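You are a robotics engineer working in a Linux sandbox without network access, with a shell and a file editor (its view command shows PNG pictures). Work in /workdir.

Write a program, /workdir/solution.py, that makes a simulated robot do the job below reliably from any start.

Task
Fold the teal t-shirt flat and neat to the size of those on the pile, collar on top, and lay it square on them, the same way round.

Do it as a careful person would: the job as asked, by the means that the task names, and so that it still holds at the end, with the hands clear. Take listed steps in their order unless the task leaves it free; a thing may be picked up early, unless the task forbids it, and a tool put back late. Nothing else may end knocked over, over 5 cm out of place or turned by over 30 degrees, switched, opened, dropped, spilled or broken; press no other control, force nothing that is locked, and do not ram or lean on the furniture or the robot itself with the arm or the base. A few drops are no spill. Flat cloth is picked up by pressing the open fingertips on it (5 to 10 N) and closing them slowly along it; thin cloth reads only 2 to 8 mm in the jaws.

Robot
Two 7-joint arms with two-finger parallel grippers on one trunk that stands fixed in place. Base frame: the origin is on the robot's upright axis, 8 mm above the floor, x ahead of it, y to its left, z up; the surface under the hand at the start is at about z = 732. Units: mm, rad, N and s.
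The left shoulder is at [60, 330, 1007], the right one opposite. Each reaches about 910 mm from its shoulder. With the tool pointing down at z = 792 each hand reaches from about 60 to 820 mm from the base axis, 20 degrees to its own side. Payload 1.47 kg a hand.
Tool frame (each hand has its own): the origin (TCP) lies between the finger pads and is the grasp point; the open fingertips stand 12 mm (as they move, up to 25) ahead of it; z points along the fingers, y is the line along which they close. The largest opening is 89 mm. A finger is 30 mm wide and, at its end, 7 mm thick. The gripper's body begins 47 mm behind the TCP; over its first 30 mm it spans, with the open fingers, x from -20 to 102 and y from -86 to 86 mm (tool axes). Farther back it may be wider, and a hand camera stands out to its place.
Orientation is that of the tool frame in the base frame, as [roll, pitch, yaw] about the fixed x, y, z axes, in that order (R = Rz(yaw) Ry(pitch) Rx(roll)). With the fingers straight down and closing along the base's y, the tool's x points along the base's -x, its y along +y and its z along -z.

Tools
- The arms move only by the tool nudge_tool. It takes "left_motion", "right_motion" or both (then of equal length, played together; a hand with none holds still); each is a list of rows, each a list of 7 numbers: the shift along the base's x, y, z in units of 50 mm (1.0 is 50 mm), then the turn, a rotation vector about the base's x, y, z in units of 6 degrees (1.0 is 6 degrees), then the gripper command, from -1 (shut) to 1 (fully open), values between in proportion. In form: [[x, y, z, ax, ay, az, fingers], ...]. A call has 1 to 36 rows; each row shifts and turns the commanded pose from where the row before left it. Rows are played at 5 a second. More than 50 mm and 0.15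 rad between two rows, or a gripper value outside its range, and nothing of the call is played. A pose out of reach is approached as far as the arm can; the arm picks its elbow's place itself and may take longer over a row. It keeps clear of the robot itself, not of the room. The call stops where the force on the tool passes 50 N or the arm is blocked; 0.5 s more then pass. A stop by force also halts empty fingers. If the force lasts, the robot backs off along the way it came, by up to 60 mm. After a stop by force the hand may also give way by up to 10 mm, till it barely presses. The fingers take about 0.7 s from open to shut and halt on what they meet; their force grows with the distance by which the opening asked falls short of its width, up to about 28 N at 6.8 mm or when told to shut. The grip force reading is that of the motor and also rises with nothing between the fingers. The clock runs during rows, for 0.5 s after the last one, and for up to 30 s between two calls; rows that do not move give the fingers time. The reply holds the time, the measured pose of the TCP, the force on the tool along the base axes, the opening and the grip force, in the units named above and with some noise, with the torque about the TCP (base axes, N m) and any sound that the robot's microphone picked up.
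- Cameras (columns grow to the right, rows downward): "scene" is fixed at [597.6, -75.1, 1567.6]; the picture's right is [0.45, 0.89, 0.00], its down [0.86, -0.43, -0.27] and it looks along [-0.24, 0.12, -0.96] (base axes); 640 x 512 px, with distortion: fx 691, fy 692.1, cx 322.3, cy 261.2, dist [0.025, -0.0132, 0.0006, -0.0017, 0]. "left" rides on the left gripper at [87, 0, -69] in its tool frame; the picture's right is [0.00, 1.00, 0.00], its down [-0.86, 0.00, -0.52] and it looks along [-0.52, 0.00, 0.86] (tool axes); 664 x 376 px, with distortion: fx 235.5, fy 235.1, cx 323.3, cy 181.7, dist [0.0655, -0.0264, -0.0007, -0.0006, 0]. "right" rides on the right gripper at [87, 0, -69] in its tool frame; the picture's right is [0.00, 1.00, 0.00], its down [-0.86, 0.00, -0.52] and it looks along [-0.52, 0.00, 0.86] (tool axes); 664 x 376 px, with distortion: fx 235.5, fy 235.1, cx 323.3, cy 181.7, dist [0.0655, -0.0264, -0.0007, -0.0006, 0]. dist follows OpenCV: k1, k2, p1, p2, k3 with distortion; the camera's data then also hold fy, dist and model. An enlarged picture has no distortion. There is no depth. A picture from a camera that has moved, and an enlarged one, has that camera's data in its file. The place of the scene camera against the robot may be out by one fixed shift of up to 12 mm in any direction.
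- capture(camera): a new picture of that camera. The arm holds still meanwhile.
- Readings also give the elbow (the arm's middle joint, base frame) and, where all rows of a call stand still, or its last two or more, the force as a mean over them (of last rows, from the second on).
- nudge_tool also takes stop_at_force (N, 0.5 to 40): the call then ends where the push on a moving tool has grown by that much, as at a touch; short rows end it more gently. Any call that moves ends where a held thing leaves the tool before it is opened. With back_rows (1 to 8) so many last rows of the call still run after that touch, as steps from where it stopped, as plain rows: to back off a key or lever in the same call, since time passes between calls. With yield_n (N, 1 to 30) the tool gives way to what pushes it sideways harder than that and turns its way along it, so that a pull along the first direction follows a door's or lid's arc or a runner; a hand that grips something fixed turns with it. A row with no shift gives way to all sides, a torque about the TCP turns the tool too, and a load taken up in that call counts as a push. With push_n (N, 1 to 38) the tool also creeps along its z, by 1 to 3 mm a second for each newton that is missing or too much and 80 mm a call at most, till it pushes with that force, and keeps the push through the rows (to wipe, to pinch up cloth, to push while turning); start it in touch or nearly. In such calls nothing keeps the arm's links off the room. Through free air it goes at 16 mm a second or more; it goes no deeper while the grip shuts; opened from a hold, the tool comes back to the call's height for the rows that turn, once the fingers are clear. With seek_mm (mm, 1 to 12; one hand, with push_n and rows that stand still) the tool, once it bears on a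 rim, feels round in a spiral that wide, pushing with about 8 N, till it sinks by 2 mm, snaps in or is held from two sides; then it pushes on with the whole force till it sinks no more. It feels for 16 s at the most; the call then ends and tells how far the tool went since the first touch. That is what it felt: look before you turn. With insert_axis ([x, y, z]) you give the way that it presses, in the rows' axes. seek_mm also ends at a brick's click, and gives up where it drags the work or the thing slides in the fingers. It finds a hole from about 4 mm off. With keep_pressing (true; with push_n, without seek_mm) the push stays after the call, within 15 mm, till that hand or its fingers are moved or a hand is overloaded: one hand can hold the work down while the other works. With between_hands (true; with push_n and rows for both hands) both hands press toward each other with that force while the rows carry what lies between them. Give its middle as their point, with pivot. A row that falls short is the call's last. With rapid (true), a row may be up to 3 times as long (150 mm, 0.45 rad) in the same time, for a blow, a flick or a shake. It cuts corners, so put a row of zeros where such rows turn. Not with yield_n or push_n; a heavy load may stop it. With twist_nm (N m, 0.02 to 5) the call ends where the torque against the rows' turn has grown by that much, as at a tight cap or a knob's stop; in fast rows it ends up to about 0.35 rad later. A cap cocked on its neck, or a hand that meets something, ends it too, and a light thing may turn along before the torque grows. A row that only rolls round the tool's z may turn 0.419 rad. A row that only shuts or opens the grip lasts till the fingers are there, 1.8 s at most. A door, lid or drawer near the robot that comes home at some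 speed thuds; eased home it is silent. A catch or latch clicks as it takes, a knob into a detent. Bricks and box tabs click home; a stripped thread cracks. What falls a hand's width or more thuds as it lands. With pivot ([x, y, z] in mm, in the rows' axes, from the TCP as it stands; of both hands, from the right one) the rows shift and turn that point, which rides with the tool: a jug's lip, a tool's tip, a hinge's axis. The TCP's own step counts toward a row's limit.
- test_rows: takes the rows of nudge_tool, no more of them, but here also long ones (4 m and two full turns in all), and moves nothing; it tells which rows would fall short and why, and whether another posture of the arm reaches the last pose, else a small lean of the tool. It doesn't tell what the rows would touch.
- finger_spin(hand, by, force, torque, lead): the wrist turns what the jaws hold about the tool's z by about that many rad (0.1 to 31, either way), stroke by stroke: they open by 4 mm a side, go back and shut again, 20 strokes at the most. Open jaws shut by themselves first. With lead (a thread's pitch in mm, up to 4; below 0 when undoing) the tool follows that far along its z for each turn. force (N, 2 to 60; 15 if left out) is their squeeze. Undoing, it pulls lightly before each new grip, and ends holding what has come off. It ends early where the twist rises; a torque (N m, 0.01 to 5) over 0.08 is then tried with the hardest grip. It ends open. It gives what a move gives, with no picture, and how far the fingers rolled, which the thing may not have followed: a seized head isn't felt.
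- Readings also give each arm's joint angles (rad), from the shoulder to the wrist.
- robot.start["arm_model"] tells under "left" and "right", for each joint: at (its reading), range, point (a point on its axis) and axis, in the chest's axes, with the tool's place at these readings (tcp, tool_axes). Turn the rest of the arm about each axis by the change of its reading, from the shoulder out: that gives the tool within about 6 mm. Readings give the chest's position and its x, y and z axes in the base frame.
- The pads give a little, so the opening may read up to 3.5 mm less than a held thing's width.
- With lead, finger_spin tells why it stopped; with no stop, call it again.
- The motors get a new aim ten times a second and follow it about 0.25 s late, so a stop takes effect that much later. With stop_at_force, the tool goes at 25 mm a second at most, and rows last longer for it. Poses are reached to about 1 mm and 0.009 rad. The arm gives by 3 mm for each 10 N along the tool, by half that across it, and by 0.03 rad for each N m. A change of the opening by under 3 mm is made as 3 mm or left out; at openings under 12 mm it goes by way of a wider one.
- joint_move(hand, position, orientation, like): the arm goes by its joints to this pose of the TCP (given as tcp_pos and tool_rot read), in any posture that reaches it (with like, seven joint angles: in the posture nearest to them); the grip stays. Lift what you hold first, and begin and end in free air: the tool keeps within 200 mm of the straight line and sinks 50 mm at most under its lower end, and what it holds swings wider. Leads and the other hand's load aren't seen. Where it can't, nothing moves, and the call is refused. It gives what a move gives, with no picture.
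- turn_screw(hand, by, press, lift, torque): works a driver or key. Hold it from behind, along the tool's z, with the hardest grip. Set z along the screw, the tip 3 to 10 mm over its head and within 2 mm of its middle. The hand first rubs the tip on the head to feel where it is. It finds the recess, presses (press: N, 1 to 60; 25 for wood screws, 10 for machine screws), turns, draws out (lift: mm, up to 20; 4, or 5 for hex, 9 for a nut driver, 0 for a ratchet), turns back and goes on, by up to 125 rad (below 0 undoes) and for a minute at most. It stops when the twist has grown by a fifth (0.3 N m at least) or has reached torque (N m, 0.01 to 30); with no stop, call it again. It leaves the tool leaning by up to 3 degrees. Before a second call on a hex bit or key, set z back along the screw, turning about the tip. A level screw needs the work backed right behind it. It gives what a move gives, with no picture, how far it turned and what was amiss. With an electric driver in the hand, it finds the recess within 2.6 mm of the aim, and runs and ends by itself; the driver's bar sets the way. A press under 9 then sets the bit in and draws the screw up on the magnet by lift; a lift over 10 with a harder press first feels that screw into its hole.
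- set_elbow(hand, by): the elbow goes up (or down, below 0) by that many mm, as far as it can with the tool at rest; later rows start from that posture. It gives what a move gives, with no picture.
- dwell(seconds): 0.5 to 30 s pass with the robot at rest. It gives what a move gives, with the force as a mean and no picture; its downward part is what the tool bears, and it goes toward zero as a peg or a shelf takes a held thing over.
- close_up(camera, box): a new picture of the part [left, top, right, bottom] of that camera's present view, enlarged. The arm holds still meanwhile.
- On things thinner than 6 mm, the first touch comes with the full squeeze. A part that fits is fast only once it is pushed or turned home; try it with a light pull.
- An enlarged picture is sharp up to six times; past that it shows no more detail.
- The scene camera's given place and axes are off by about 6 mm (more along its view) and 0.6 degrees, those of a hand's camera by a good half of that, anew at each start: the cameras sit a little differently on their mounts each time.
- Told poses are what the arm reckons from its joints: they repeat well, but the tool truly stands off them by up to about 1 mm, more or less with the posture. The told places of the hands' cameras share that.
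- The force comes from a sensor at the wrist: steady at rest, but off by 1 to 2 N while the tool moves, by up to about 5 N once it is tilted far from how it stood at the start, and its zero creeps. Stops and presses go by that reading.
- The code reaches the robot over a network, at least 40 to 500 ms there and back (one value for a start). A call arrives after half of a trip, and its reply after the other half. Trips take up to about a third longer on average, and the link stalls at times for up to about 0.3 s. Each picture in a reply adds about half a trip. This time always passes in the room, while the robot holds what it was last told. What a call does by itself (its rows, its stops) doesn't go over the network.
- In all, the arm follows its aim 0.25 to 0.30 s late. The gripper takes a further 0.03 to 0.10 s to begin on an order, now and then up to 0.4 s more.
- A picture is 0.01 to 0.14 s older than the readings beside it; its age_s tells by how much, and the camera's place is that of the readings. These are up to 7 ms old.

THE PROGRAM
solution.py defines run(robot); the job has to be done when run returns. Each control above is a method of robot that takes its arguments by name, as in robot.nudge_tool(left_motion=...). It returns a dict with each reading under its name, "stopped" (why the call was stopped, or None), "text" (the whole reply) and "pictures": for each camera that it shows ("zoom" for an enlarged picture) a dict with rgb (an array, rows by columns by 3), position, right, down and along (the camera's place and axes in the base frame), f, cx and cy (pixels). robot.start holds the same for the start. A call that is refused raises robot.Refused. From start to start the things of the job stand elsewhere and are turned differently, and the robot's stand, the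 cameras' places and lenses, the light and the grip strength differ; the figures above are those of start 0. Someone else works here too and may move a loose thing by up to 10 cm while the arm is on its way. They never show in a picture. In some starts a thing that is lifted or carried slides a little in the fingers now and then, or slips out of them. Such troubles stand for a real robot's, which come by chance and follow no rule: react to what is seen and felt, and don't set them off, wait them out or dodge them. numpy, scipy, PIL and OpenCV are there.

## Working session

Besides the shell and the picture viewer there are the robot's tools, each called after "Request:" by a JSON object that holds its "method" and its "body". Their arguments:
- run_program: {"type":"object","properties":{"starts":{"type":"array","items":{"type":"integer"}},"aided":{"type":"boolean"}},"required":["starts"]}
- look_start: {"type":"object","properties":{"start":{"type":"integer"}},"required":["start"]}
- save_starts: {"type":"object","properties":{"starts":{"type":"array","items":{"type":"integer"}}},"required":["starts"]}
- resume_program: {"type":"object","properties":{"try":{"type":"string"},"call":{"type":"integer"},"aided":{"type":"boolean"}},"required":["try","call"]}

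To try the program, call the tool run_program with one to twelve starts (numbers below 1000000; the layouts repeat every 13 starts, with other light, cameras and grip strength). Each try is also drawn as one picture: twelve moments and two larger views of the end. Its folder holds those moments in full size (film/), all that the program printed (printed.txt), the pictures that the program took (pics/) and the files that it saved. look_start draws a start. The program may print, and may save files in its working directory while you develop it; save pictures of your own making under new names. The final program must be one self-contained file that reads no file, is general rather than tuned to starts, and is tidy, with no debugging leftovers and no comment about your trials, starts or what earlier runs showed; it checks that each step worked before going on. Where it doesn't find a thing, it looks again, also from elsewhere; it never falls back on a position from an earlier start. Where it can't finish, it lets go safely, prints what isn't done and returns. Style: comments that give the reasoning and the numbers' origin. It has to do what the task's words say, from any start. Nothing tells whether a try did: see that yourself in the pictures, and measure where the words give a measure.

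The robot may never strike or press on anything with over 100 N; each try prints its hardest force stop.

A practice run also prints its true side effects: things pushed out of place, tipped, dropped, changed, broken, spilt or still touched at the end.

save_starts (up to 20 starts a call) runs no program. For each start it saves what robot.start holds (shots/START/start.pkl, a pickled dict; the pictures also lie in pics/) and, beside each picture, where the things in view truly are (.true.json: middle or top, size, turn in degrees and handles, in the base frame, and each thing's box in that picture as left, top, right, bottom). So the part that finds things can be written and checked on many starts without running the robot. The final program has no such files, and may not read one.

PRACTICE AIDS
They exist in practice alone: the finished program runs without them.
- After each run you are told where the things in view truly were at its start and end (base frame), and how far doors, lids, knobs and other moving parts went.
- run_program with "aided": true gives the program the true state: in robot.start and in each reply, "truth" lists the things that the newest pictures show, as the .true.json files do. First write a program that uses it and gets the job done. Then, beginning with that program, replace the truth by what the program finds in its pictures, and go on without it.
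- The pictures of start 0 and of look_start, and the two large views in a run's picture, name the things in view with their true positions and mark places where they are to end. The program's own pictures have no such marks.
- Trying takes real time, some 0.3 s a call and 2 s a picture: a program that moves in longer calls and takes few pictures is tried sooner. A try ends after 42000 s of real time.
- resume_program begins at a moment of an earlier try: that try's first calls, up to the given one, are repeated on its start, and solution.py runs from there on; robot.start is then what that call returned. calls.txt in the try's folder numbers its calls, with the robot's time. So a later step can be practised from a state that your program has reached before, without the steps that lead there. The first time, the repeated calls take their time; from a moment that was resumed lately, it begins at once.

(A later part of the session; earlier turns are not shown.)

```bash
cd /workdir && cat src/00_head.py src/20_arms.py
```

```text
"""Folds the teal t-shirt and lays it on the pile of folded ones.

1. Survey: the cameras find the shirt, the table's edges and the pile, and a hand feels how high these are.
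2. Spread: both hands lift the shirt by two corners and trail it out, till its neck shows. Hung by its
   shoulders, it is then laid flat and face down.
3. Fold: the two sides go in, then the collar end goes over onto the hem.
4. Stack: the folded shirt is turned like the pile, carried onto it and patted down.

Each step is checked in new pictures. One that failed is repeated, or else the shirt is spread out anew.

Lengths are in mm and angles in rad. A place is (x, y) in the base frame; a height counts from the table top.
"""
import contextlib
import itertools
import re
from functools import partial

import cv2
import numpy as np
from scipy import ndimage, optimize
from scipy.spatial import cKDTree
from scipy.spatial.transform import Rotation

HANDS = ("left", "right")
OTHER = {"left": "right", "right": "left"}
UP = np.array([0.0, 0.0, 1.0])
NEVER = 999.0  # a lean, cost or distance beyond all real ones


class Setback(Exception):
    """A step did not work; the shirt can be taken up again from where it lies."""


class OutOfReach(Setback):
    """A step cannot be done in the way asked; nothing has moved."""


class GiveUp(Exception):
    """The job cannot be finished."""


# ------------------------------------------------------------------ geometry

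def norm(v):
    return np.linalg.norm(v, axis=-1)


def lack(value, wanted):
    return np.maximum(wanted - value, 0)


def unit(v):
    return np.asarray(v, float) / max(norm(v), 1e-9)


def direction(angle):
    return np.stack([np.cos(angle), np.sin(angle)], -1)


def bearing(v):
    v = np.asarray(v)
    return np.arctan2(v[..., 1], v[..., 0])


def wrap(angle):
    return (angle + np.pi) % (2 * np.pi) - np.pi


def leftward(v):
    """v turned by a quarter turn, anticlockwise as seen from above."""
    v = np.asarray(v)
    return np.stack([-v[..., 1], v[..., 0]], -1)


def turn(axis, angle):
    return Rotation.from_rotvec(np.asarray(axis, float) * angle).as_matrix()


def turn_between(start, end):
    return Rotation.from_matrix(end @ start.T).as_rotvec()


def swing(towards, angle):
    """The turn that swings downward-pointing fingertips towards a level direction."""
    return turn([towards[1], -towards[0], 0.0], angle)


def tool(heading, lean=0.0):
    """Fingers down, camera side towards heading, tips swung that way by lean."""
    return swing(direction(heading), lean) @ turn(UP, heading) @ np.diag([1.0, -1.0, -1.0])


# ----------------------------------------------------------------------- arms

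WIDE = 89.0                             # the jaws' largest opening
TIP = np.array([0.0, 0.0, 24.5])        # the shut fingertips, in tool axes
FINGER_HALF = 15.0                      # half a finger's width
LENS = np.array([87.0, 0.0, -69.0])     # the hand camera, in tool axes
# Balls that enclose the fingers, the gripper, the wrist and the camera: x, y, z from the tips, and radius.
HAND_SHAPE = np.array([(0, 12, -15, 20), (0, -12, -15, 20), (0, 25, -48, 26), (0, -25, -48, 26),
                       (0, 40, -88, 34), (0, -40, -88, 34), (0, 22, -130, 44), (0, -22, -130, 44),
                       (0, 0, -180, 46), (0, 0, -230, 50), (0, 0, -280, 56),
                       (94, 0, -110, 34), (58, 0, -155, 22)], float)
HAND_GAP = 8.0                          # the least room left between the two hands
WRIST_TURN = 2.3                        # of the wrist's 3.05 rad either way; the arm's posture uses up the rest
REACH = 870.0                           # on the table, from under the shoulder, with the tool leant out
STRAIGHT = np.eye(3)                    # no turn
CARRY, BRISK = 45.0, 90.0               # mm a row: with cloth in the jaws (plain rows), and with empty hands (rapid)
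MOST_ROWS = 36                          # in one call
EMPTY = 0.7                             # empty jaws shut to less than this, jaws with any cloth in them do not


def shortening(opening):
    """How far the fingertips draw back as they open: they swing on 55 mm links, straight at 18 mm."""
    return 54.4 - np.sqrt(55.0 ** 2 - (opening / 2 - 9) ** 2)


class Pose:
    """Where a hand's fingertips are, how the tool is turned and how far the jaws are open."""

    def __init__(self, point, rot, opening):
        self.point, self.rot, self.opening = np.asarray(point, float), rot, opening

    @property
    def tcp(self):
        return self.point - self.rot @ TIP

    def moved(self, shift=0.0, opening=None):
        return Pose(self.point + shift, self.rot, self.opening if opening is None else opening)

    def lowest(self):
        """Height of the lowest corner of the fingertips and of the gripper's body."""
        tips = [(x, y * (self.opening / 2 + 7), -shortening(self.opening))
                for x in (-FINGER_HALF, FINGER_HALF) for y in (-1, 1)]
        body = [(x, y, -47 - TIP[2]) for x in (-20, 102) for y in (-86, 86)]
        return self.point[2] + np.min(np.array(tips + body) @ self.rot[2])

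    def resting(self, z):
        """The pose, raised or lowered till its lowest corner is at z."""
        return self.moved((z - self.lowest()) * UP)

    def gap(self, other):
        """Clear distance between two hands; the robot's own check leaves out grippers and cameras."""
        mine, theirs = (pose.point + HAND_SHAPE[:, :3] @ pose.rot.T for pose in (self, other))
        return np.min(norm(mine[:, None] - theirs) - HAND_SHAPE[:, 3:] - HAND_SHAPE[:, 3])

    def towards(self, other, share):
        return Pose(self.point + (other.point - self.point) * share,
                    turn(turn_between(self.rot, other.rot), share) @ self.rot,
                    self.opening + (other.opening - self.opening) * share)


class Arms:
    """Moves the hands along paths. A path is a list of legs: ({hand: Pose}, mm a row)."""

    def __init__(self, robot):
        self.robot = robot
        self.state = robot.start
        self.aim = {hand: self.measured(hand) for hand in HANDS}
        for hand in HANDS: #D
            if self.aim[hand].opening < 15 and self.state[hand + '_finger_force'] > 5: self.aim[hand].opening = 0 #D
        note(robot.start); _DBG['calls'] = 0 #D
        self.floor = 870.0  # the least height for a wrist's middle; set when the table has been felt
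        self.shoulder = {}
        for hand in HANDS:
            model = robot.start["arm_model"][hand]
            joints = np.array(model["point"])
            self.shoulder[hand] = joints[0] + self.state["chest position"]
        # Both arms are built alike. 20 mm are kept back from the stretched arm's span.
        self.span = norm(joints[3] - joints[0]) + norm(joints[4] - joints[3]) - 20
        hand_axis, from_wrist = np.array(model["tool_axes"][2]), np.array(model["tcp"]) - joints[4]
        self.hand_length = from_wrist @ hand_axis + TIP[2]
        self.hand_offset = norm(np.cross(from_wrist, hand_axis))

    def measured(self, hand):
        rot = Rotation.from_euler("xyz", self.state[hand + "_tool_rot"]).as_matrix()
        return Pose(self.state[hand + "_tcp_pos"] + rot @ TIP, rot, self.state[hand + "_gripper_width"])

    def holds(self, hand):
        return self.aim[hand].opening == 0 and self.state[hand + "_gripper_width"] > EMPTY

    def easy_posture(self, hand, pose):
        """Joint angles near those that reach a pose with the elbow up, which leaves every joint most room."""
        sign = self.robot.start["arm_model"][hand]["axis"][0][2]
        return [float(sign * bearing(pose.point - self.shoulder[hand])), 0, 0, 1.8, 0, 1.2, 0]

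    def cramped(self, hand):
        """Whether the elbow has swung so far aside that one more errand could take a joint to its end."""
        off = np.subtract(self.state[hand + "_joint angles"], self.easy_posture(hand, self.aim[hand]))
        return np.abs(off[[0, 2]]).max() > 1.0

    # What the arms can reach

    def distance(self, hand, places):
        return norm(places - self.shoulder[hand][:2])

    def nearer(self, place):
        return min(HANDS, key=lambda hand: self.distance(hand, place))

    def outward(self, hand, point):
        return unit(point[:2] - self.shoulder[hand][:2])

    def stretch(self, hand, pose):
        """Distance from shoulder to wrist, which sits off the tool's axis on the shoulder's side."""
        rel = pose.point - self.hand_length * pose.rot[:, 2] - self.shoulder[hand]
        along = rel @ pose.rot[:, 2]
        return np.hypot(along, norm(rel - along * pose.rot[:, 2]) - self.hand_offset)

    def wrist_height(self, pose):
        return pose.point[2] - self.hand_length * pose.rot[2, 2] - self.hand_offset * norm(pose.rot[:2, 2])

    def reaches(self, hand, pose):
        return self.stretch(hand, pose) <= self.span

    def lean_needed(self, hand, places, z):
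        """The outward lean, in degrees, that lets the fingertips reach these places; NEVER if none does."""
        leans = np.radians(np.arange(0, 91, 5))
        rise = z - self.shoulder[hand][2] + self.hand_length * np.cos(leans) - self.hand_offset * np.sin(leans)
        reach = self.hand_length * np.sin(leans) + self.hand_offset * np.cos(leans)
        reach = np.where(np.abs(rise) < self.span, reach + np.sqrt(np.abs(self.span ** 2 - rise ** 2)), 0)
        last = np.argmax(reach) + 1
        distance = self.distance(hand, places)
        lean = np.interp(distance, reach[:last], np.degrees(leans[:last]), right=NEVER)
        return np.where(distance < 250, NEVER, lean)  # nearer than this the hand meets its own arm's foot

    def eased(self, hand, pose):
        """The pose, with the tool leant outward as far as it must be to get there."""
        step = swing(self.outward(hand, pose.point), np.radians(3))
        while not self.reaches(hand, pose):
            leant = Pose(pose.point, step @ pose.rot, pose.opening)
            if self.wrist_height(leant) < self.floor or self.stretch(hand, leant) > self.stretch(hand, pose):
                break
            pose = leant
        return pose

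    def viewpoint(self, hand, eye, target):
        """The pose that sees target from eye, or from as near to eye as the arm gets."""
        eye = np.array(eye, float)
        for _ in range(40):
            outward = self.outward(hand, eye)
            sight = unit(target - eye)
            # With 24 degrees of lean the spot under the camera lies in the picture's finger-free part.
            rot = swing(unit(sight[:2]), np.arccos(-sight[2])) @ tool(bearing(outward), np.radians(24))
            pose = Pose(eye + rot @ (TIP - LENS), rot, WIDE)
            if self.reaches(hand, pose):
                break
            eye -= np.append(15 * outward, 3)
        return pose

    # Moving

    @staticmethod
    def row(a, b):
        return [*((b.tcp - a.tcp) / 50).tolist(), *(np.degrees(turn_between(a.rot, b.rot)) / 6).tolist(),
                float(np.clip(2 * b.opening / WIDE - 1, -1, 1))]

    def rows(self, path, whole=False):
        """The path as rows for each hand (with whole, one row a leg), each row's leg, and the last poses."""
        now = {hand: self.aim[hand] for poses, _ in path for hand in poses}
        rows, legs = {hand: [] for hand in now}, []
        for leg, (poses, pace) in enumerate(path):
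            count = 1
            for hand, pose in poses.items():
                angle = norm(turn_between(now[hand].rot, pose.rot))
                way = norm(pose.point - now[hand].point) + TIP[2] * angle
                jaws = abs(pose.opening - now[hand].opening)
                # A plain row may turn 0.15 rad, a rapid one more; the jaws make about 30 mm in a row.
                count = max(count, way / pace, angle / (0.24 if pace > CARRY else 0.14), jaws / 30)
            count = 1 if whole else int(np.ceil(count - 1e-6))
            for hand, start in now.items():
                steps = [start.towards(poses.get(hand, start), k / count) for k in range(count + 1)]
                rows[hand] += [self.row(a, b) for a, b in zip(steps, steps[1:])]
            legs += [leg] * count
            now.update(poses)
        return rows, legs, now

    def hands_clear(self, path):
        now = dict(self.aim)
        for poses, _ in path:
            for share in (0.33, 0.66, 1):
                left, right = (now[hand].towards(poses.get(hand, now[hand]), share) for hand in HANDS)
                if left.gap(right) < HAND_GAP:
                    return False
            now.update(poses)
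        return True

    def can(self, path):
        """Whether the robot finds the whole path in reach and clear of itself."""
        rows = self.rows(path[:MOST_ROWS], whole=True)[0]
        try:
            text = self.robot.test_rows(**{hand + "_motion": rows[hand] for hand in rows})["text"]
        except self.robot.Refused as refusal:
            text = str(refusal)
        note({}); 'every row' in text or log('test', text) #D
        return "every row is in reach" in text

    def untangled(self, path):
        """The path, or, if the arms would block each other on it, the same with one hand going after the other."""
        in_turn = [[({hand: poses[hand]}, pace) for hand in order for poses, pace in path[:-1]] + path[-1:]
                   for order in itertools.permutations(path[0][0])]
        return next((way for way in (path, *in_turn) if self.hands_clear(way) and self.can(way)), path)

    def go(self, path, **options):
        """Plays a path; returns why it was stopped, or None. A hand that falls short goes on with its next leg."""
        rows, legs, ends = self.rows(path)
        if max(pace for _, pace in path) > CARRY:
            options["rapid"] = True
        for first in range(0, len(legs), MOST_ROWS):
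            self.state = self.robot.nudge_tool(
                **{hand + "_motion": rows[hand][first:first + MOST_ROWS] for hand in rows}, **options)
            note(self.state) #D
            stopped = self.state["stopped"]
            cut = re.search(r"(?:stopped in|(left|right) hand out of reach.*?) rows? (\d+)", self.state["text"])
            if cut or stopped:
                break
        last = min(first + int(cut[2]) if cut else first + MOST_ROWS, len(legs)) - 1
        for hand, end in ends.items():
            # Rows count from the commanded pose. Where a call was cut off, or the hand is farther from its
            # aim than the arm gives under a press, that is where the hand stands.
            there = self.measured(hand)
            short = norm(there.point - end.point) > 8 or norm(turn_between(there.rot, end.rot)) > 0.06
            log(' ', hand[0], len(rows[hand]), there.point, 'w', there.opening, 'F', np.array(self.state[hand + '_contact_force']), 'q', np.array(self.state[hand + '_joint angles']).round(1), *(('SHORT', there.point - end.point, norm(turn_between(there.rot, end.rot))) if short else ())) #D
            jaws = (rows[hand][last][6] + 1) * WIDE / 2
            self.aim[hand] = there.moved(opening=jaws) if short or cut or stopped else end
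        extra = [l for l in self.state['text'].split('\n') if not l.startswith(('left_', 'right_', 'chest', 'time', 'left joints', 'right joints', 'truth'))] #D
        if extra: log('   !', ' / '.join(extra)[:400]) #D
        if cut and not stopped:
            # Going on from the measured pose adds to a press each time, so it ends at three times a pinch's force.
            if max(norm(self.state[hand + "_contact_force"]) for hand in ends) > 20:
                return f"the {cut[1]} hand fell short"
            (poses, pace), *rest = path[legs[last]:]
            if len(poses) == 2:
                rest.insert(0, ({OTHER[cut[1]]: poses[OTHER[cut[1]]]}, pace))
            return self.go(rest, **options) if rest else None
        return stopped

    def swing_to(self, hand, pose):
        """Goes to a pose by the joints, into the easy posture."""
        self.state = self.robot.joint_move(
            hand=hand, position=pose.tcp.tolist(), like=self.easy_posture(hand, pose),
            orientation=Rotation.from_matrix(pose.rot).as_euler("xyz").tolist())
        note(self.state); log('  jm', hand, np.array(self.state[hand + '_joint angles']).round(1)) #D
        self.aim[hand] = self.measured(hand).moved(opening=self.aim[hand].opening)

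    # Seeing

    def picture(self, hand):
        note({}) #D
        return self.prepared(hand, self.robot.capture(camera=hand)["pictures"][hand])

    def prepared(self, hand, picture):
        """A hand camera's picture without its colour cast; "clear" marks what the fingers do not hide."""
        pose = self.measured(hand)
        clear = np.ones(picture["rgb"].shape[:2], np.uint8)
        for side in (-1, 1):
            # A finger and its links, a few mm too large: (half width, thickness, distance from the tip).
            shape = [(x * half, side * (pose.opening / 2 + y), z - shortening(pose.opening))
                     for half, thick, z in ((19, 12, 3), (20, 20, -35), (22, 40, -60))
                     for x in (-1, 1) for y in (-5, thick)]
            pixels = project(dict(picture, dist=np.zeros(5)), pose.point + np.array(shape) @ pose.rot.T)
            cv2.fillConvexPoly(clear, cv2.convexHull(np.rint(pixels).astype(np.int32)), 0)
        return dict(balanced(picture), clear=clear > 0)
```

```bash
cd /workdir && cat src/40_bench.py
```

```text
# ------------------------------------------------------------------ the bench

EYE_HEIGHT = 520.0   # from here a hand camera shows the whole flat shirt clear of its fingers
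LEAST_PIXELS = 1500  # half of the heaped shirt, seen from 0.7 m


class Grip:
    """A pinch: the pose with the jaws open, the pose with them shut, and the held spot in tool axes."""

    def __init__(self, hand, start, shut, closing, spot, strain):
        self.hand, self.start, self.shut, self.closing, self.strain = hand, start, shut, closing, strain
        self.place, self.z = spot[:2], spot[2]
        self.spot = (spot - shut.point) @ shut.rot

    def pose(self, spot, turned):
        """The pose that brings the held spot there, with the tool turned from how it took hold."""
        rot = turned @ self.shut.rot
        return Pose(spot - rot @ self.spot, rot, 0)


class Bench:
    """The table, the pile on it, and the plain things the hands do there."""

    def __init__(self, robot):
        self.robot = robot
        self.arms = Arms(robot)
        self.z = 750.0           # the usual height of a table, till it is seen and felt
        self.pile_height = 42.0  # likewise for a pile of two shirts
        self.where = None        # the shirt's last known place
        self.pile = None         # the frame of the pile's top shirt
        self.plan = None         # the grid for these two maps of distances:
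        self.table_map = self.pile_map = None

    def at(self, place, height):
        return np.array([place[0], place[1], self.z + height])

    def on_table(self, places):
        """How far places lie within the table's edge."""
        return self.plan.read(self.table_map, places)

    def off_pile(self, places):
        """How far places lie outside the pile's top shirt."""
        return self.plan.read(self.pile_map, places)

    def room(self, places):
        """Distance from the table's edge or the pile, whose lower shirts stick out a little."""
        return np.minimum(self.on_table(places), self.off_pile(places) - 20)

    def ground(self, place):
        return self.pile_height if self.off_pile(place) < 0 else 0

    def free_place(self, near, radius, cost):
        """The place with this much room round it that is nearest, counting cost(places) as distance."""
        places = self.plan.xy[::2, ::2].reshape(-1, 2)
        return places[np.argmin(norm(places - near) + 10 * lack(self.room(places), radius) + cost(places))]

    def go(self, path):
        stopped = self.arms.go(path)
        if stopped:
            raise Setback(stopped)

    # Finding things

    def survey(self):
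        """Finds the shirt, the table's height and edges, and the pile."""
        arms, first = self.arms, self.robot.start["pictures"]
        pictures = [arms.prepared(hand, first[hand]) for hand in HANDS]
        self.search(pictures + [balanced(first["scene"])])
        # The nearer hand can bring the shirt some 220 mm closer to the other before the table ends.
        if arms.distance(OTHER[arms.nearer(self.where)], self.where) > REACH + 220:
            raise GiveUp("only one hand reaches the shirt, and spreading it out takes two")
        self.settle(self.viewpoints(self.where))
        near = [arms.picture(hand) for hand in HANDS]
        # Two sight lines to the heap give a first height, close enough to start feeling for the table.
        heap = meeting_point([p["position"] for p in near], [rays(p, middle_pixel(shirt_pixels(p)))[0] for p in near])
        log('heap', heap) #D
        self.where, self.z = heap[:2], heap[2]
        self.map_table(pictures + near)
        self.spot_pile(near)
        self.feel_table(Sight(near, self.where, self.z))
        for aside in (0, -300, 300):
            if aside:
                near.append(self.look_down(self.where + aside * leftward(unit(self.where))))
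            self.map_table(pictures + near)
            if self.spot_pile(near) and self.measure_pile():
                break
        else:
            raise GiveUp("there is no pile of folded shirts in view")
        # The middle of a folded shirt lies 2 mm lower than its collar and folds.
        self.pile_height = self.feel(arms.nearer(self.pile.origin), self.pile.origin, self.pile_height) + 2 - self.z
        show('table', self.plan, self.plan.lay(near[-1], self.z, near[-1]['rgb'])[0], [self.table_edge, self.pile.place(FOLDED)]) #D

    def look_down(self, place, height=EYE_HEIGHT):
        """One picture from straight above a place."""
        hand = self.arms.nearer(place)
        self.arms.go([(self.viewpoints(place, hand, height), BRISK)])
        return self.arms.picture(hand)

    def search(self, pictures=()):
        """Finds the shirt roughly: in these pictures, or else by looking all round the robot at arm's length."""
        around = (self.look_down(620 * direction(angle)) for angle in np.radians((0, -45, -90, -20, 20, 45, 90)))
        for picture in itertools.chain(sorted(pictures, key=lambda p: -shirt_pixels(p).sum()), around):
            pixels = shirt_pixels(picture)
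            if pixels.sum() > LEAST_PIXELS:
                self.where = on_plane(picture, middle_pixel(pixels), self.z)[0]
                return
        raise GiveUp("there is no teal shirt in view")

    def settle(self, poses):
        """Takes the arms to these poses in their easiest posture. One may have to wait for the other."""
        waiting = list(poses)
        for hand in 2 * waiting:
            if hand in waiting:
                with contextlib.suppress(self.robot.Refused):
                    self.arms.swing_to(hand, poses[hand])
                    waiting.remove(hand)
        if waiting:
            self.arms.go([(poses, BRISK)])

    def map_table(self, pictures):
        self.plan = plan = Top(self.where, 900, 5.0)
        seen = np.zeros((plan.size, plan.size), bool)
        for picture in pictures:
            shirt = shirt_pixels(picture)
            if shirt.sum() > LEAST_PIXELS:
                patch = grown(table_pixels(picture["rgb"], shirt, picture["clear"]), 3)  # blur ate the rim
                seen |= plan.lay(picture, self.z, patch.astype(np.float32))[0] > 0.5
        if not seen.any():
            raise GiveUp("the shirt does not lie on a table")
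        edge = cv2.convexHull(plan.outline(seen).astype(np.float32))[:, 0]
        self.table_edge = edge #D
        self.table_map, self.pile_map = plan.depth(plan.fill(edge)), np.full(seen.shape, NEVER)

    def pile_colour(self, top, picture):
        """Where a picture shows the pile's top shirt. Its outline is that of its rounded edges, 10 mm down."""
        _, printed = cloth_score(picture["rgb"])
        colour = coloured(picture["rgb"]) & ~grown(printed, 3) & picture["clear"]
        laid = top.lay(picture, self.z + self.pile_height - 10, colour.astype(np.float32))[0]
        return (laid > 0.5) & (self.on_table(top.xy) > -30)

    def spot_pile(self, pictures):
        """Finds the pile roughly: the largest patch on the table that has a strong colour but is not the shirt."""
        pile = largest(opened(np.any([self.pile_colour(self.plan, picture) for picture in pictures], 0), 4))
        if pile.any():
            self.pile, self.pile_map = Frame(self.plan.point(middle_pixel(pile)), 0), -self.plan.depth(pile)
        return pile.any()

    def measure_pile(self):
        """Measures the pile from straight above, where its height does not shift its outline."""
        place = self.pile.origin
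        for height in (380, EYE_HEIGHT, 380, 450):  # close up first; from higher if part of it is out of view
            top = Top(place, 320, 2.0)
            mask = self.pile_colour(top, self.look_down(place, height))
            mask &= grown(largest(opened(mask, 12)), 12)
            if not mask.any():
                continue
            edge = top.outline(mask)
            pile, miss = fit_folded(edge, np.radians(cv2.minAreaRect(np.float32(edge))[2] + np.arange(0, 360, 90)))
            place = pile.origin
            log('pile', pile.origin, np.degrees(wrap(pile.angle)), miss, np.ptp(pile.own(top.outline(mask)), axis=0), _DBG.get('pile')) #D
            if miss < 2 * top.pitch and 0.75 < top.area(mask) / FOLDED_AREA < 1.15:
                self.pile, self.pile_map = pile, -self.plan.depth(self.plan.fill(pile.place(FOLDED)))
                return True
        return False

    def pile_moved(self, picture, margin):
        """Whether a picture shows the pile beyond its known outline, or bare table within it."""
        top = Top(self.pile.origin, 260, 4.0)
        colour = opened(self.pile_colour(top, picture), 3)
        # What is dark is a hand, and hides the pile as the shirt does.
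        shown = picture["clear"] & ~grown(cloth_score(picture["rgb"])[0] > TEAL, 6) & (picture["rgb"].min(2) > 90)
        bare = ~colour & (top.lay(picture, self.z + self.pile_height - 10, shown.astype(np.float32))[0] > 0.99)
        off = self.off_pile(top.xy)
        beyond = ndimage.binary_propagation(colour & (off < 0), mask=colour) & (off > margin)
        log('pile moved?', top.area(beyond), top.area(bare & (off < -margin))) #D
        return top.area(beyond | bare & (off < -margin)) > 1000  # a strip of 5 mm along one side

    def feel(self, hand, place, height):
        """Touches what the pictures put at this height, to within 40 mm; returns its true z."""
        arms = self.arms
        above = arms.eased(hand, Pose(self.at(place, height + 40), tool(bearing(arms.outward(hand, place))), 18))
        high = arms.eased(hand, above.moved(100 * UP))
        self.go([({hand: high}, BRISK), ({hand: above}, 30)])
        if not arms.go([({hand: above.moved(-100 * UP)}, 3)], stop_at_force=4):  # twice the sensor's error
            raise GiveUp("the table is not where the pictures put it")
        z = arms.measured(hand).lowest()
        log('felt', self.z + height, z) #D
        self.go([({hand: high}, CARRY)])
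        return z

    def feel_table(self, sight):
        """Finds the table's height by touching a place near the hand where it stands upright and meets nothing else."""
        places = self.plan.xy[::4, ::4].reshape(-1, 2)
        room = np.minimum(self.room(places), cKDTree(sight.top.xy[sight.mask][::7]).query(places)[0])
        cost = (norm(places - self.arms.aim["left"].point[:2]) + 50 * self.arms.lean_needed("left", places, self.z)
                + 20 * lack(room, 130))
        self.z = self.feel("left", places[np.argmin(cost)], 0)
        self.arms.floor = self.z + 110  # a wrist's radius, and room for the pile under it

    def aside(self, busy, places):
        """The pose, by hand, that keeps an idle hand 350 mm to the side while the busy ones work at these places."""
        poses = {}
        for hand in set(HANDS) - set(busy):
            home = self.arms.shoulder[hand][1]
            out = max(np.max(np.sign(home) * np.asarray(places)[:, 1]) + 350, abs(home))
            point = self.at((420, np.sign(home) * out), 400)
            poses[hand] = self.arms.eased(hand, Pose(point, tool(bearing(self.arms.outward(hand, point)), 0.3), WIDE))
        return poses

    def viewpoints(self, place, only=None, height=EYE_HEIGHT):
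        """Poses that look at a place: from both sides, or with only one hand from straight above."""
        hands = [only] if only else HANDS
        views = self.aside(hands, [place])
        for hand in hands:
            eye = place if only else place + (-40, 200 if hand == "left" else -200)
            views[hand] = self.arms.viewpoint(hand, self.at(eye, height), self.at(place, 0))
        return views

    def look(self, height=8):
        """Looks at the shirt, whose edges lie about this high over its support, till all of it is in view."""
        arms, sight = self.arms, None
        for _ in range(3):
            # On the pile it is seen just as the pile was measured, so that the camera's errors cancel.
            ground = self.ground(self.where)
            only = arms.nearer(self.pile.origin) if ground else None
            views = self.viewpoints(self.where, only)
            if any(norm(arms.aim[hand].point - pose.point) > 50 for hand, pose in views.items()):
                arms.go([(views, BRISK)])
            self.settle({hand: pose for hand, pose in views.items() if arms.cramped(hand)})
            pictures = {hand: arms.picture(hand) for hand in ([only] if only else HANDS)}
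            try:
                sight = Sight(pictures.values(), self.where, self.z + ground + height)
            except Setback:
                self.search()
                continue
            self.where = sight.centre
            if sight.whole and self.ground(self.where) == ground:
                break
        if sight is None:
            raise GiveUp("the shirt is not on the table")
        record(self, sight, list(pictures.values())[0], only or 'left', ground + height) #D
        if not ground and self.pile_moved(pictures[arms.nearer(self.pile.origin)], 30):
            self.measure_pile()
        return sight

    # What is easy for the hands. Costs count in degrees of the tool's lean: 100 is awkward, 200 hardly possible.

    def hands_for(self, a, b):
        """Which hand takes which of two places so that the arms do not cross."""
        return min((HANDS, HANDS[::-1]), key=lambda hands: sum(map(self.arms.distance, hands, (a, b))))

    def abreast(self, left, right):
        """1 if hands at these places stand side by side, 0 if one is behind the other, below 0 if crossed."""
        ahead = sum(direction(bearing((left + right) / 2 - self.arms.shoulder[hand][:2])) for hand in HANDS)
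        return np.sin(bearing(left - right) - bearing(ahead))

    def strain(self, hand, places):
        """The cost of a pinch at these places. Past 34 degrees only a finger's corner bites, so it soars there."""
        lean = self.arms.lean_needed(hand, places, self.z)
        return lean + np.clip(6 * (lean - 34), 0, 300) + lack(self.arms.distance(hand, places), 300) / 2

    def effort(self, *places):
        """The strain of getting a hand to each of one or two places, with the arms uncrossed."""
        efforts = []
        for hands in itertools.permutations(HANDS, len(places)):
            at = dict(zip(hands, places))
            crossed = len(at) == 2 and self.abreast(at["left"], at["right"]) < -0.6
            efforts.append(NEVER * crossed + sum(self.strain(hand, place) for hand, place in at.items()))
        return np.min(efforts, 0, initial=2 * NEVER)

    # Taking hold and letting go

    def grips(self, place, across, opening, slack, sweep=True, rake=0.0, hands=HANDS):
        """The ways to pinch at place, shutting along `across` or up to slack off it.

        With sweep, one finger stays at the place and the other comes to it, moving along `across`;
        rake lifts the first of them, for thick cloth. Far places need a lean. The tool leans only
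        about its closing line, so that both fingertips still meet the table."""
        found = []
        for hand in hands:
            if self.on_table(place) < 5 or self.arms.lean_needed(hand, place, self.z) == NEVER:
                continue
            outward, spot = bearing(self.arms.outward(hand, place)), self.at(place, self.ground(place))
            own = []
            for flip, off in itertools.product((0, np.pi), np.linspace(-slack, slack, 7)):
                heading = wrap(bearing(leftward(across)) + flip + off - outward)
                if abs(heading) > WRIST_TURN:
                    continue
                closing = direction(bearing(across) + off)
                # Leant farther, the camera (one way) or the wrist (the other) would near the table.
                for lean in np.radians(np.arange(-18, 49, 6)):
                    rot = swing(closing, rake) @ tool(outward + heading, lean)
                    # A leaning finger touches with its rear corner, so that is what goes to the place.
                    ahead = 0.7 * FINGER_HALF * np.clip(lean / 0.35, -1, 1) * direction(outward + heading)
                    shut = Pose(self.at(place + ahead, 0), rot, 0).resting(spot[2])
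                    travel = sweep * opening / 2 * rot[:, 1] * np.sign(rot[:2, 1] @ closing)
                    start = shut.moved(-travel, opening).resting(spot[2])
                    if self.arms.reaches(hand, start) and (spot[2] > self.z or self.clear_of_pile(start)):
                        own.append(Grip(hand, start, shut, closing, spot, abs(lean) + abs(off) + abs(heading) / 20))
            found += sorted(own, key=lambda grip: grip.strain)[:24]
        return found

    def edge_grips(self, edge, inward, bite, slack, **options):
        """The ways to take an edge: one finger holds the cloth down, the other turns the edge up against it.

        That one sets out 10 mm beyond the edge, which allows for the cameras' errors."""
        return self.grips(edge + bite * inward, inward, bite + 10, slack, **options)

    def heap_grips(self, corner, inward, bite, **options):
        """The ways to take a crumpled corner: between both fingers, at almost any angle."""
        return self.grips(corner + bite * inward, leftward(inward), 50, 1.35, sweep=False, **options)

    def clear_of_pile(self, pose):
        fingers = np.array([(x, y * (pose.opening / 2 + thick), z) for x in (-FINGER_HALF, FINGER_HALF)
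                            for y in (-1, 1) for thick, z in ((7, 0), (20, -self.pile_height))])
        # The shirts under the top one may stick out by 15 mm.
        return self.off_pile(pose.point[:2] + fingers @ pose.rot[:2].T).min() > 16

    def held(self, grip, place, height, turned=STRAIGHT):
        """The pose that holds the pinched spot there, leant as reach demands, with the camera off the table."""
        pose = grip.pose(self.at(place, height), turned)
        dip = np.arcsin(-pose.rot[2, 0]) - 0.4  # tipped by 0.4 rad towards its camera, the body is 25 mm up
        if dip > 0:
            pose.rot = swing(unit(pose.rot[:2, 0]), dip) @ pose.rot
        pose = grip.pose(self.at(place, height), self.arms.eased(grip.hand, pose).rot @ grip.shut.rot.T)
        ground = self.ground(place)
        return pose.resting(max(pose.lowest(), self.z + np.clip(height, ground, ground + 12)))

    def twisted(self, grip, place, angle):
        """The tool's turn about the upright by this angle, or as far as the wrist follows at that place."""
        heading = wrap(bearing(grip.shut.rot[:, 0]) - bearing(self.arms.outward(grip.hand, place)))
        return turn(UP, np.clip(heading + angle, -WRIST_TURN, WRIST_TURN) - heading)

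    def choose(self, spots, route, tests=8, steady=0.7):
        """The easiest grips on one or two spots that can follow a route, with the poses along it.

        route(spot's number, grip) gives the (place, height, turn of the tool) to pass; steady weighs
        a lean on the way against one in taking hold."""
        arms = self.arms

        def able(number, grips):
            for grip in grips:
                steps = route(number, grip)
                poses = [self.held(grip, *step) for step in steps]
                if all(arms.stretch(grip.hand, pose) < arms.span + 8 for pose in poses):
                    leant = max(norm(turn_between(turned @ grip.shut.rot, pose.rot))
                                for (_, _, turned), pose in zip(steps, poses))
                    yield grip.strain + steady * leant + (arms.stretch(grip.hand, grip.shut) / 900) ** 2, grip, poses

        choices = []
        for choice in itertools.product(*itertools.starmap(able, enumerate(spots))):
            costs, grips, poses = zip(*choice)
            gap = np.inf
            if len(grips) == 2:
                gap = 0 if grips[0].hand == grips[1].hand else min(a.gap(b) for a, b in zip(*poses))
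            if gap > HAND_GAP:
                steps = [{grip.hand: pose for grip, pose in zip(grips, step)} for step in zip(*poses)]
                choices.append((sum(costs) + 3 / gap, {grip.hand: grip for grip in grips}, steps))
        refused = []
        for _, grips, steps in sorted(choices, key=lambda choice: choice[0]):
            # When the same hands have failed at the same spots again and again, the others get their turn.
            if refused.count(list(grips)) >= tests:
                continue
            path = self.approach(grips, steps) + [({hand: grip.start for hand, grip in grips.items()}, CARRY)]
            path += [(step, CARRY) for step in steps]
            if arms.hands_clear(path + self.rise(steps[-1])):
                if arms.can(path):
                    log('grips', _, [(h, int(np.degrees(bearing(g.shut.rot[:, 0]))), int(np.degrees(np.arcsin(np.clip(g.shut.rot[2, 0], -1, 1)))), int(np.degrees(np.arccos(np.clip(-steps[-1][h].rot[2, 2], -1, 1))))) for h, g in grips.items()]) #D
                    return grips, steps
                refused.append(list(grips))
        log('no way', [len(s) for s in spots], len(choices), len(refused)) #D
        raise OutOfReach("the hands cannot get to the cloth there")

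    def drawn_back(self, hand, pose, height):
        """A pose above this one and nearer to the hand's own shoulder, where it is not under the other arm."""
        return self.arms.eased(hand, pose.moved(np.append(-0.5 * height * self.arms.outward(hand, pose.point), height)))

    def approach(self, grips, steps):
        """The path that brings the open jaws over any heap to just above the cloth, and an idle hand out of the way."""
        high = {hand: self.drawn_back(hand, grip.start, 85) for hand, grip in grips.items()}
        high.update(self.aside(grips, [self.where] + [pose.point[:2] for step in steps for pose in step.values()]))
        return [(high, BRISK), ({hand: grip.start.moved(24 * UP) for hand, grip in grips.items()}, 40)]

    def pinch(self, grips, steps, heap=False, layers=0.0, deeper=0.0, least=EMPTY):
        """Presses the open fingertips on the cloth and shuts them along it, rising by `layers` at the end.

        The cloth must then keep the jaws `least` apart."""
        arms = self.arms
        path = self.approach(grips, steps)
        # The arm gives 0.3 mm for each N, so flat cloth gets 5 to 8 N when the fingertips are sent 1.2 mm under
        # the table top. A leaning tool gives more; a folded shirt is thicker and needs less.
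        level = {hand: (-0.5 if layers else -1.2 - min(2 * norm(grip.shut.rot[:2, 2]), 0.8)) - deeper
                 for hand, grip in grips.items()}

        def pressed(hands):
            return {hand: grips[hand].start.moved(level[hand] * UP) for hand in hands}

        if heap:  # its thickness is unknown and has to be felt
            self.go(path)
            path, feeling = [], list(grips)
            while feeling and (stopped := arms.go([(pressed(feeling), 5)], stop_at_force=5)):
                for hand in list(feeling):
                    height = arms.aim[hand].lowest() - grips[hand].z
                    if f"{OTHER[hand]} hand" not in stopped or height < 3:
                        level[hand] = max(height - 2.5, -1.5)
                        feeling.remove(hand)
        path.append((pressed(grips), 8.2))
        for share in (0.25, 0.5, 0.75, 1, 1):
            rise = layers * max(2 * share - 1, 0)
            path.append(({hand: grip.start.towards(grip.shut, share).resting(grip.z + level[hand] + rise)
                          for hand, grip in grips.items()}, 20))
        self.go(path)
        if min(arms.measured(hand).opening for hand in grips) < least:
            self.go(self.release({hand: arms.aim[hand].moved(5 * UP) for hand in grips},
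                                 [-grip.closing for grip in grips.values()], 20 + 3 * layers))
            raise Setback("the jaws caught too little cloth")

    def check_hold(self, hands):
        for hand in hands:
            if not self.arms.holds(hand):
                raise Setback(f"the {hand} hand has lost the cloth")

    def release(self, poses, outwards, stroke, opening=26):
        """The legs that undo a pinch: the outer finger draws off, the inner one strokes the edge flat.

        The jaws then come level and open wider, so that no cloth goes up with them."""
        ajar, off, clear = {}, {}, {}
        for (hand, pose), outward in zip(poses.items(), outwards):
            closing = pose.rot[:, 1] * np.sign(pose.rot[:2, 1] @ outward)
            level = swing(unit(closing[:2]), -np.arcsin(closing[2])) @ pose.rot
            for leg, way, rot, jaws, rise in ((ajar, 0, pose.rot, opening, 0), (off, stroke, pose.rot, 44, 0),
                                              (clear, stroke + 12, level, 60, 14)):
                for share in np.linspace(1, 0, 11):  # beside the pile the stroke is cut short
                    point = pose.point + share * (jaws / 2 * closing + np.append(way * outward, 0))
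                    leg[hand] = self.arms.eased(hand, Pose(point, rot, jaws)).resting(pose.lowest() + rise)
                    if pose.lowest() > self.z + self.pile_height or self.clear_of_pile(leg[hand]):
                        break
        return [(ajar, 12), (off, 14), (clear, 22)] + self.rise(clear)

    def rise(self, poses):
        """The legs from the cloth back to where the hands see it."""
        above = {hand: self.arms.eased(hand, pose.moved(45 * UP)) for hand, pose in poses.items()}
        back = {hand: self.drawn_back(hand, pose, 60) for hand, pose in above.items()}
        return [(above, 26), (back, BRISK), (self.viewpoints(self.where), BRISK)]

    def slide(self, sight, goal, twist):
        """Lays one hand's open fingertips on the folded shirt, slides it to the goal and turns it there."""
        arms = self.arms
        options = []
        for hand, by in itertools.product(HANDS, (twist, twist - np.sign(twist) * 2 * np.pi)):
            first = bearing(arms.outward(hand, goal)) - by / 2
            places = np.linspace(sight.centre, goal, 3)[[0, 1, 2, 2, 2, 2, 2]]
            poses = [Pose(self.at(place, 0), tool(first + by * share), WIDE)
                     for place, share in zip(places, (0, 0, 0, 0.25, 0.5, 0.75, 1))]
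            options.append((abs(by) + max(arms.stretch(hand, pose) for pose in poses) / 100, hand, poses))
        for _, hand, poses in sorted(options, key=lambda option: option[0]):
            path = [({hand: poses[0].resting(self.z + 140), **self.aside([hand], [sight.centre, goal])}, BRISK),
                    ({hand: poses[0].resting(self.z + 30)}, 35)]
            if arms.can(path + [({hand: pose.resting(self.z + 8)}, 20) for pose in poses]):
                break
        else:
            raise OutOfReach("no hand can turn the shirt where it lies")
        self.go(path)
        # The pads grip cloth far better than the table does, so a light touch takes all of it along.
        arms.go([({hand: poses[0].resting(self.z + 1)}, 4)], stop_at_force=3.5)
        level = arms.aim[hand].lowest()
        self.where = goal
        log('spin', hand, sight.centre, goal, level - self.z) #D
        self.go([({hand: pose.resting(level)}, 20) for pose in poses[1:]] + self.rise({hand: poses[-1].resting(level)}))
        _DBG['name'] = 'spun' #D

    def let_go(self):
        """Sets down what hangs from the hands, on free table in easy reach, opens them and takes them up."""
        arms, now = self.arms, dict(self.arms.aim)
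        holding = [hand for hand in HANDS if arms.holds(hand) and now[hand].point[2] > self.z + 130]
        if holding:
            middle = np.mean([now[hand].point[:2] for hand in holding], 0)
            self.where = self.free_place(middle, CUFF_TOP[0], lambda places: 10 * sum(
                arms.lean_needed(hand, places + offset, self.z)
                for hand in HANDS for offset in (0, now[hand].point[:2] - middle)))
            over = {hand: arms.eased(hand, pose.moved(np.append(self.where - middle, 0))) for hand, pose in now.items()}
            down = {hand: arms.eased(hand, over[hand].resting(self.z + 70)) for hand in holding}  # a heap's height
            arms.go([(over, CARRY), (down, 35)])
        ajar = {hand: pose.moved(3 * UP, max(pose.opening, 35)) for hand, pose in arms.aim.items()}
        above = {hand: self.drawn_back(hand, pose, lack(pose.point[2], self.z + 180)) for hand, pose in ajar.items()}
        arms.go([(ajar, 25), (above, 35)])

    def recover(self):
        """After a setback: lets go, and goes back to look at the shirt with the arms in their easiest posture."""
        self.let_go()
        views = self.viewpoints(self.where)
        self.arms.go([(views, BRISK)])
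        self.settle(views)
```

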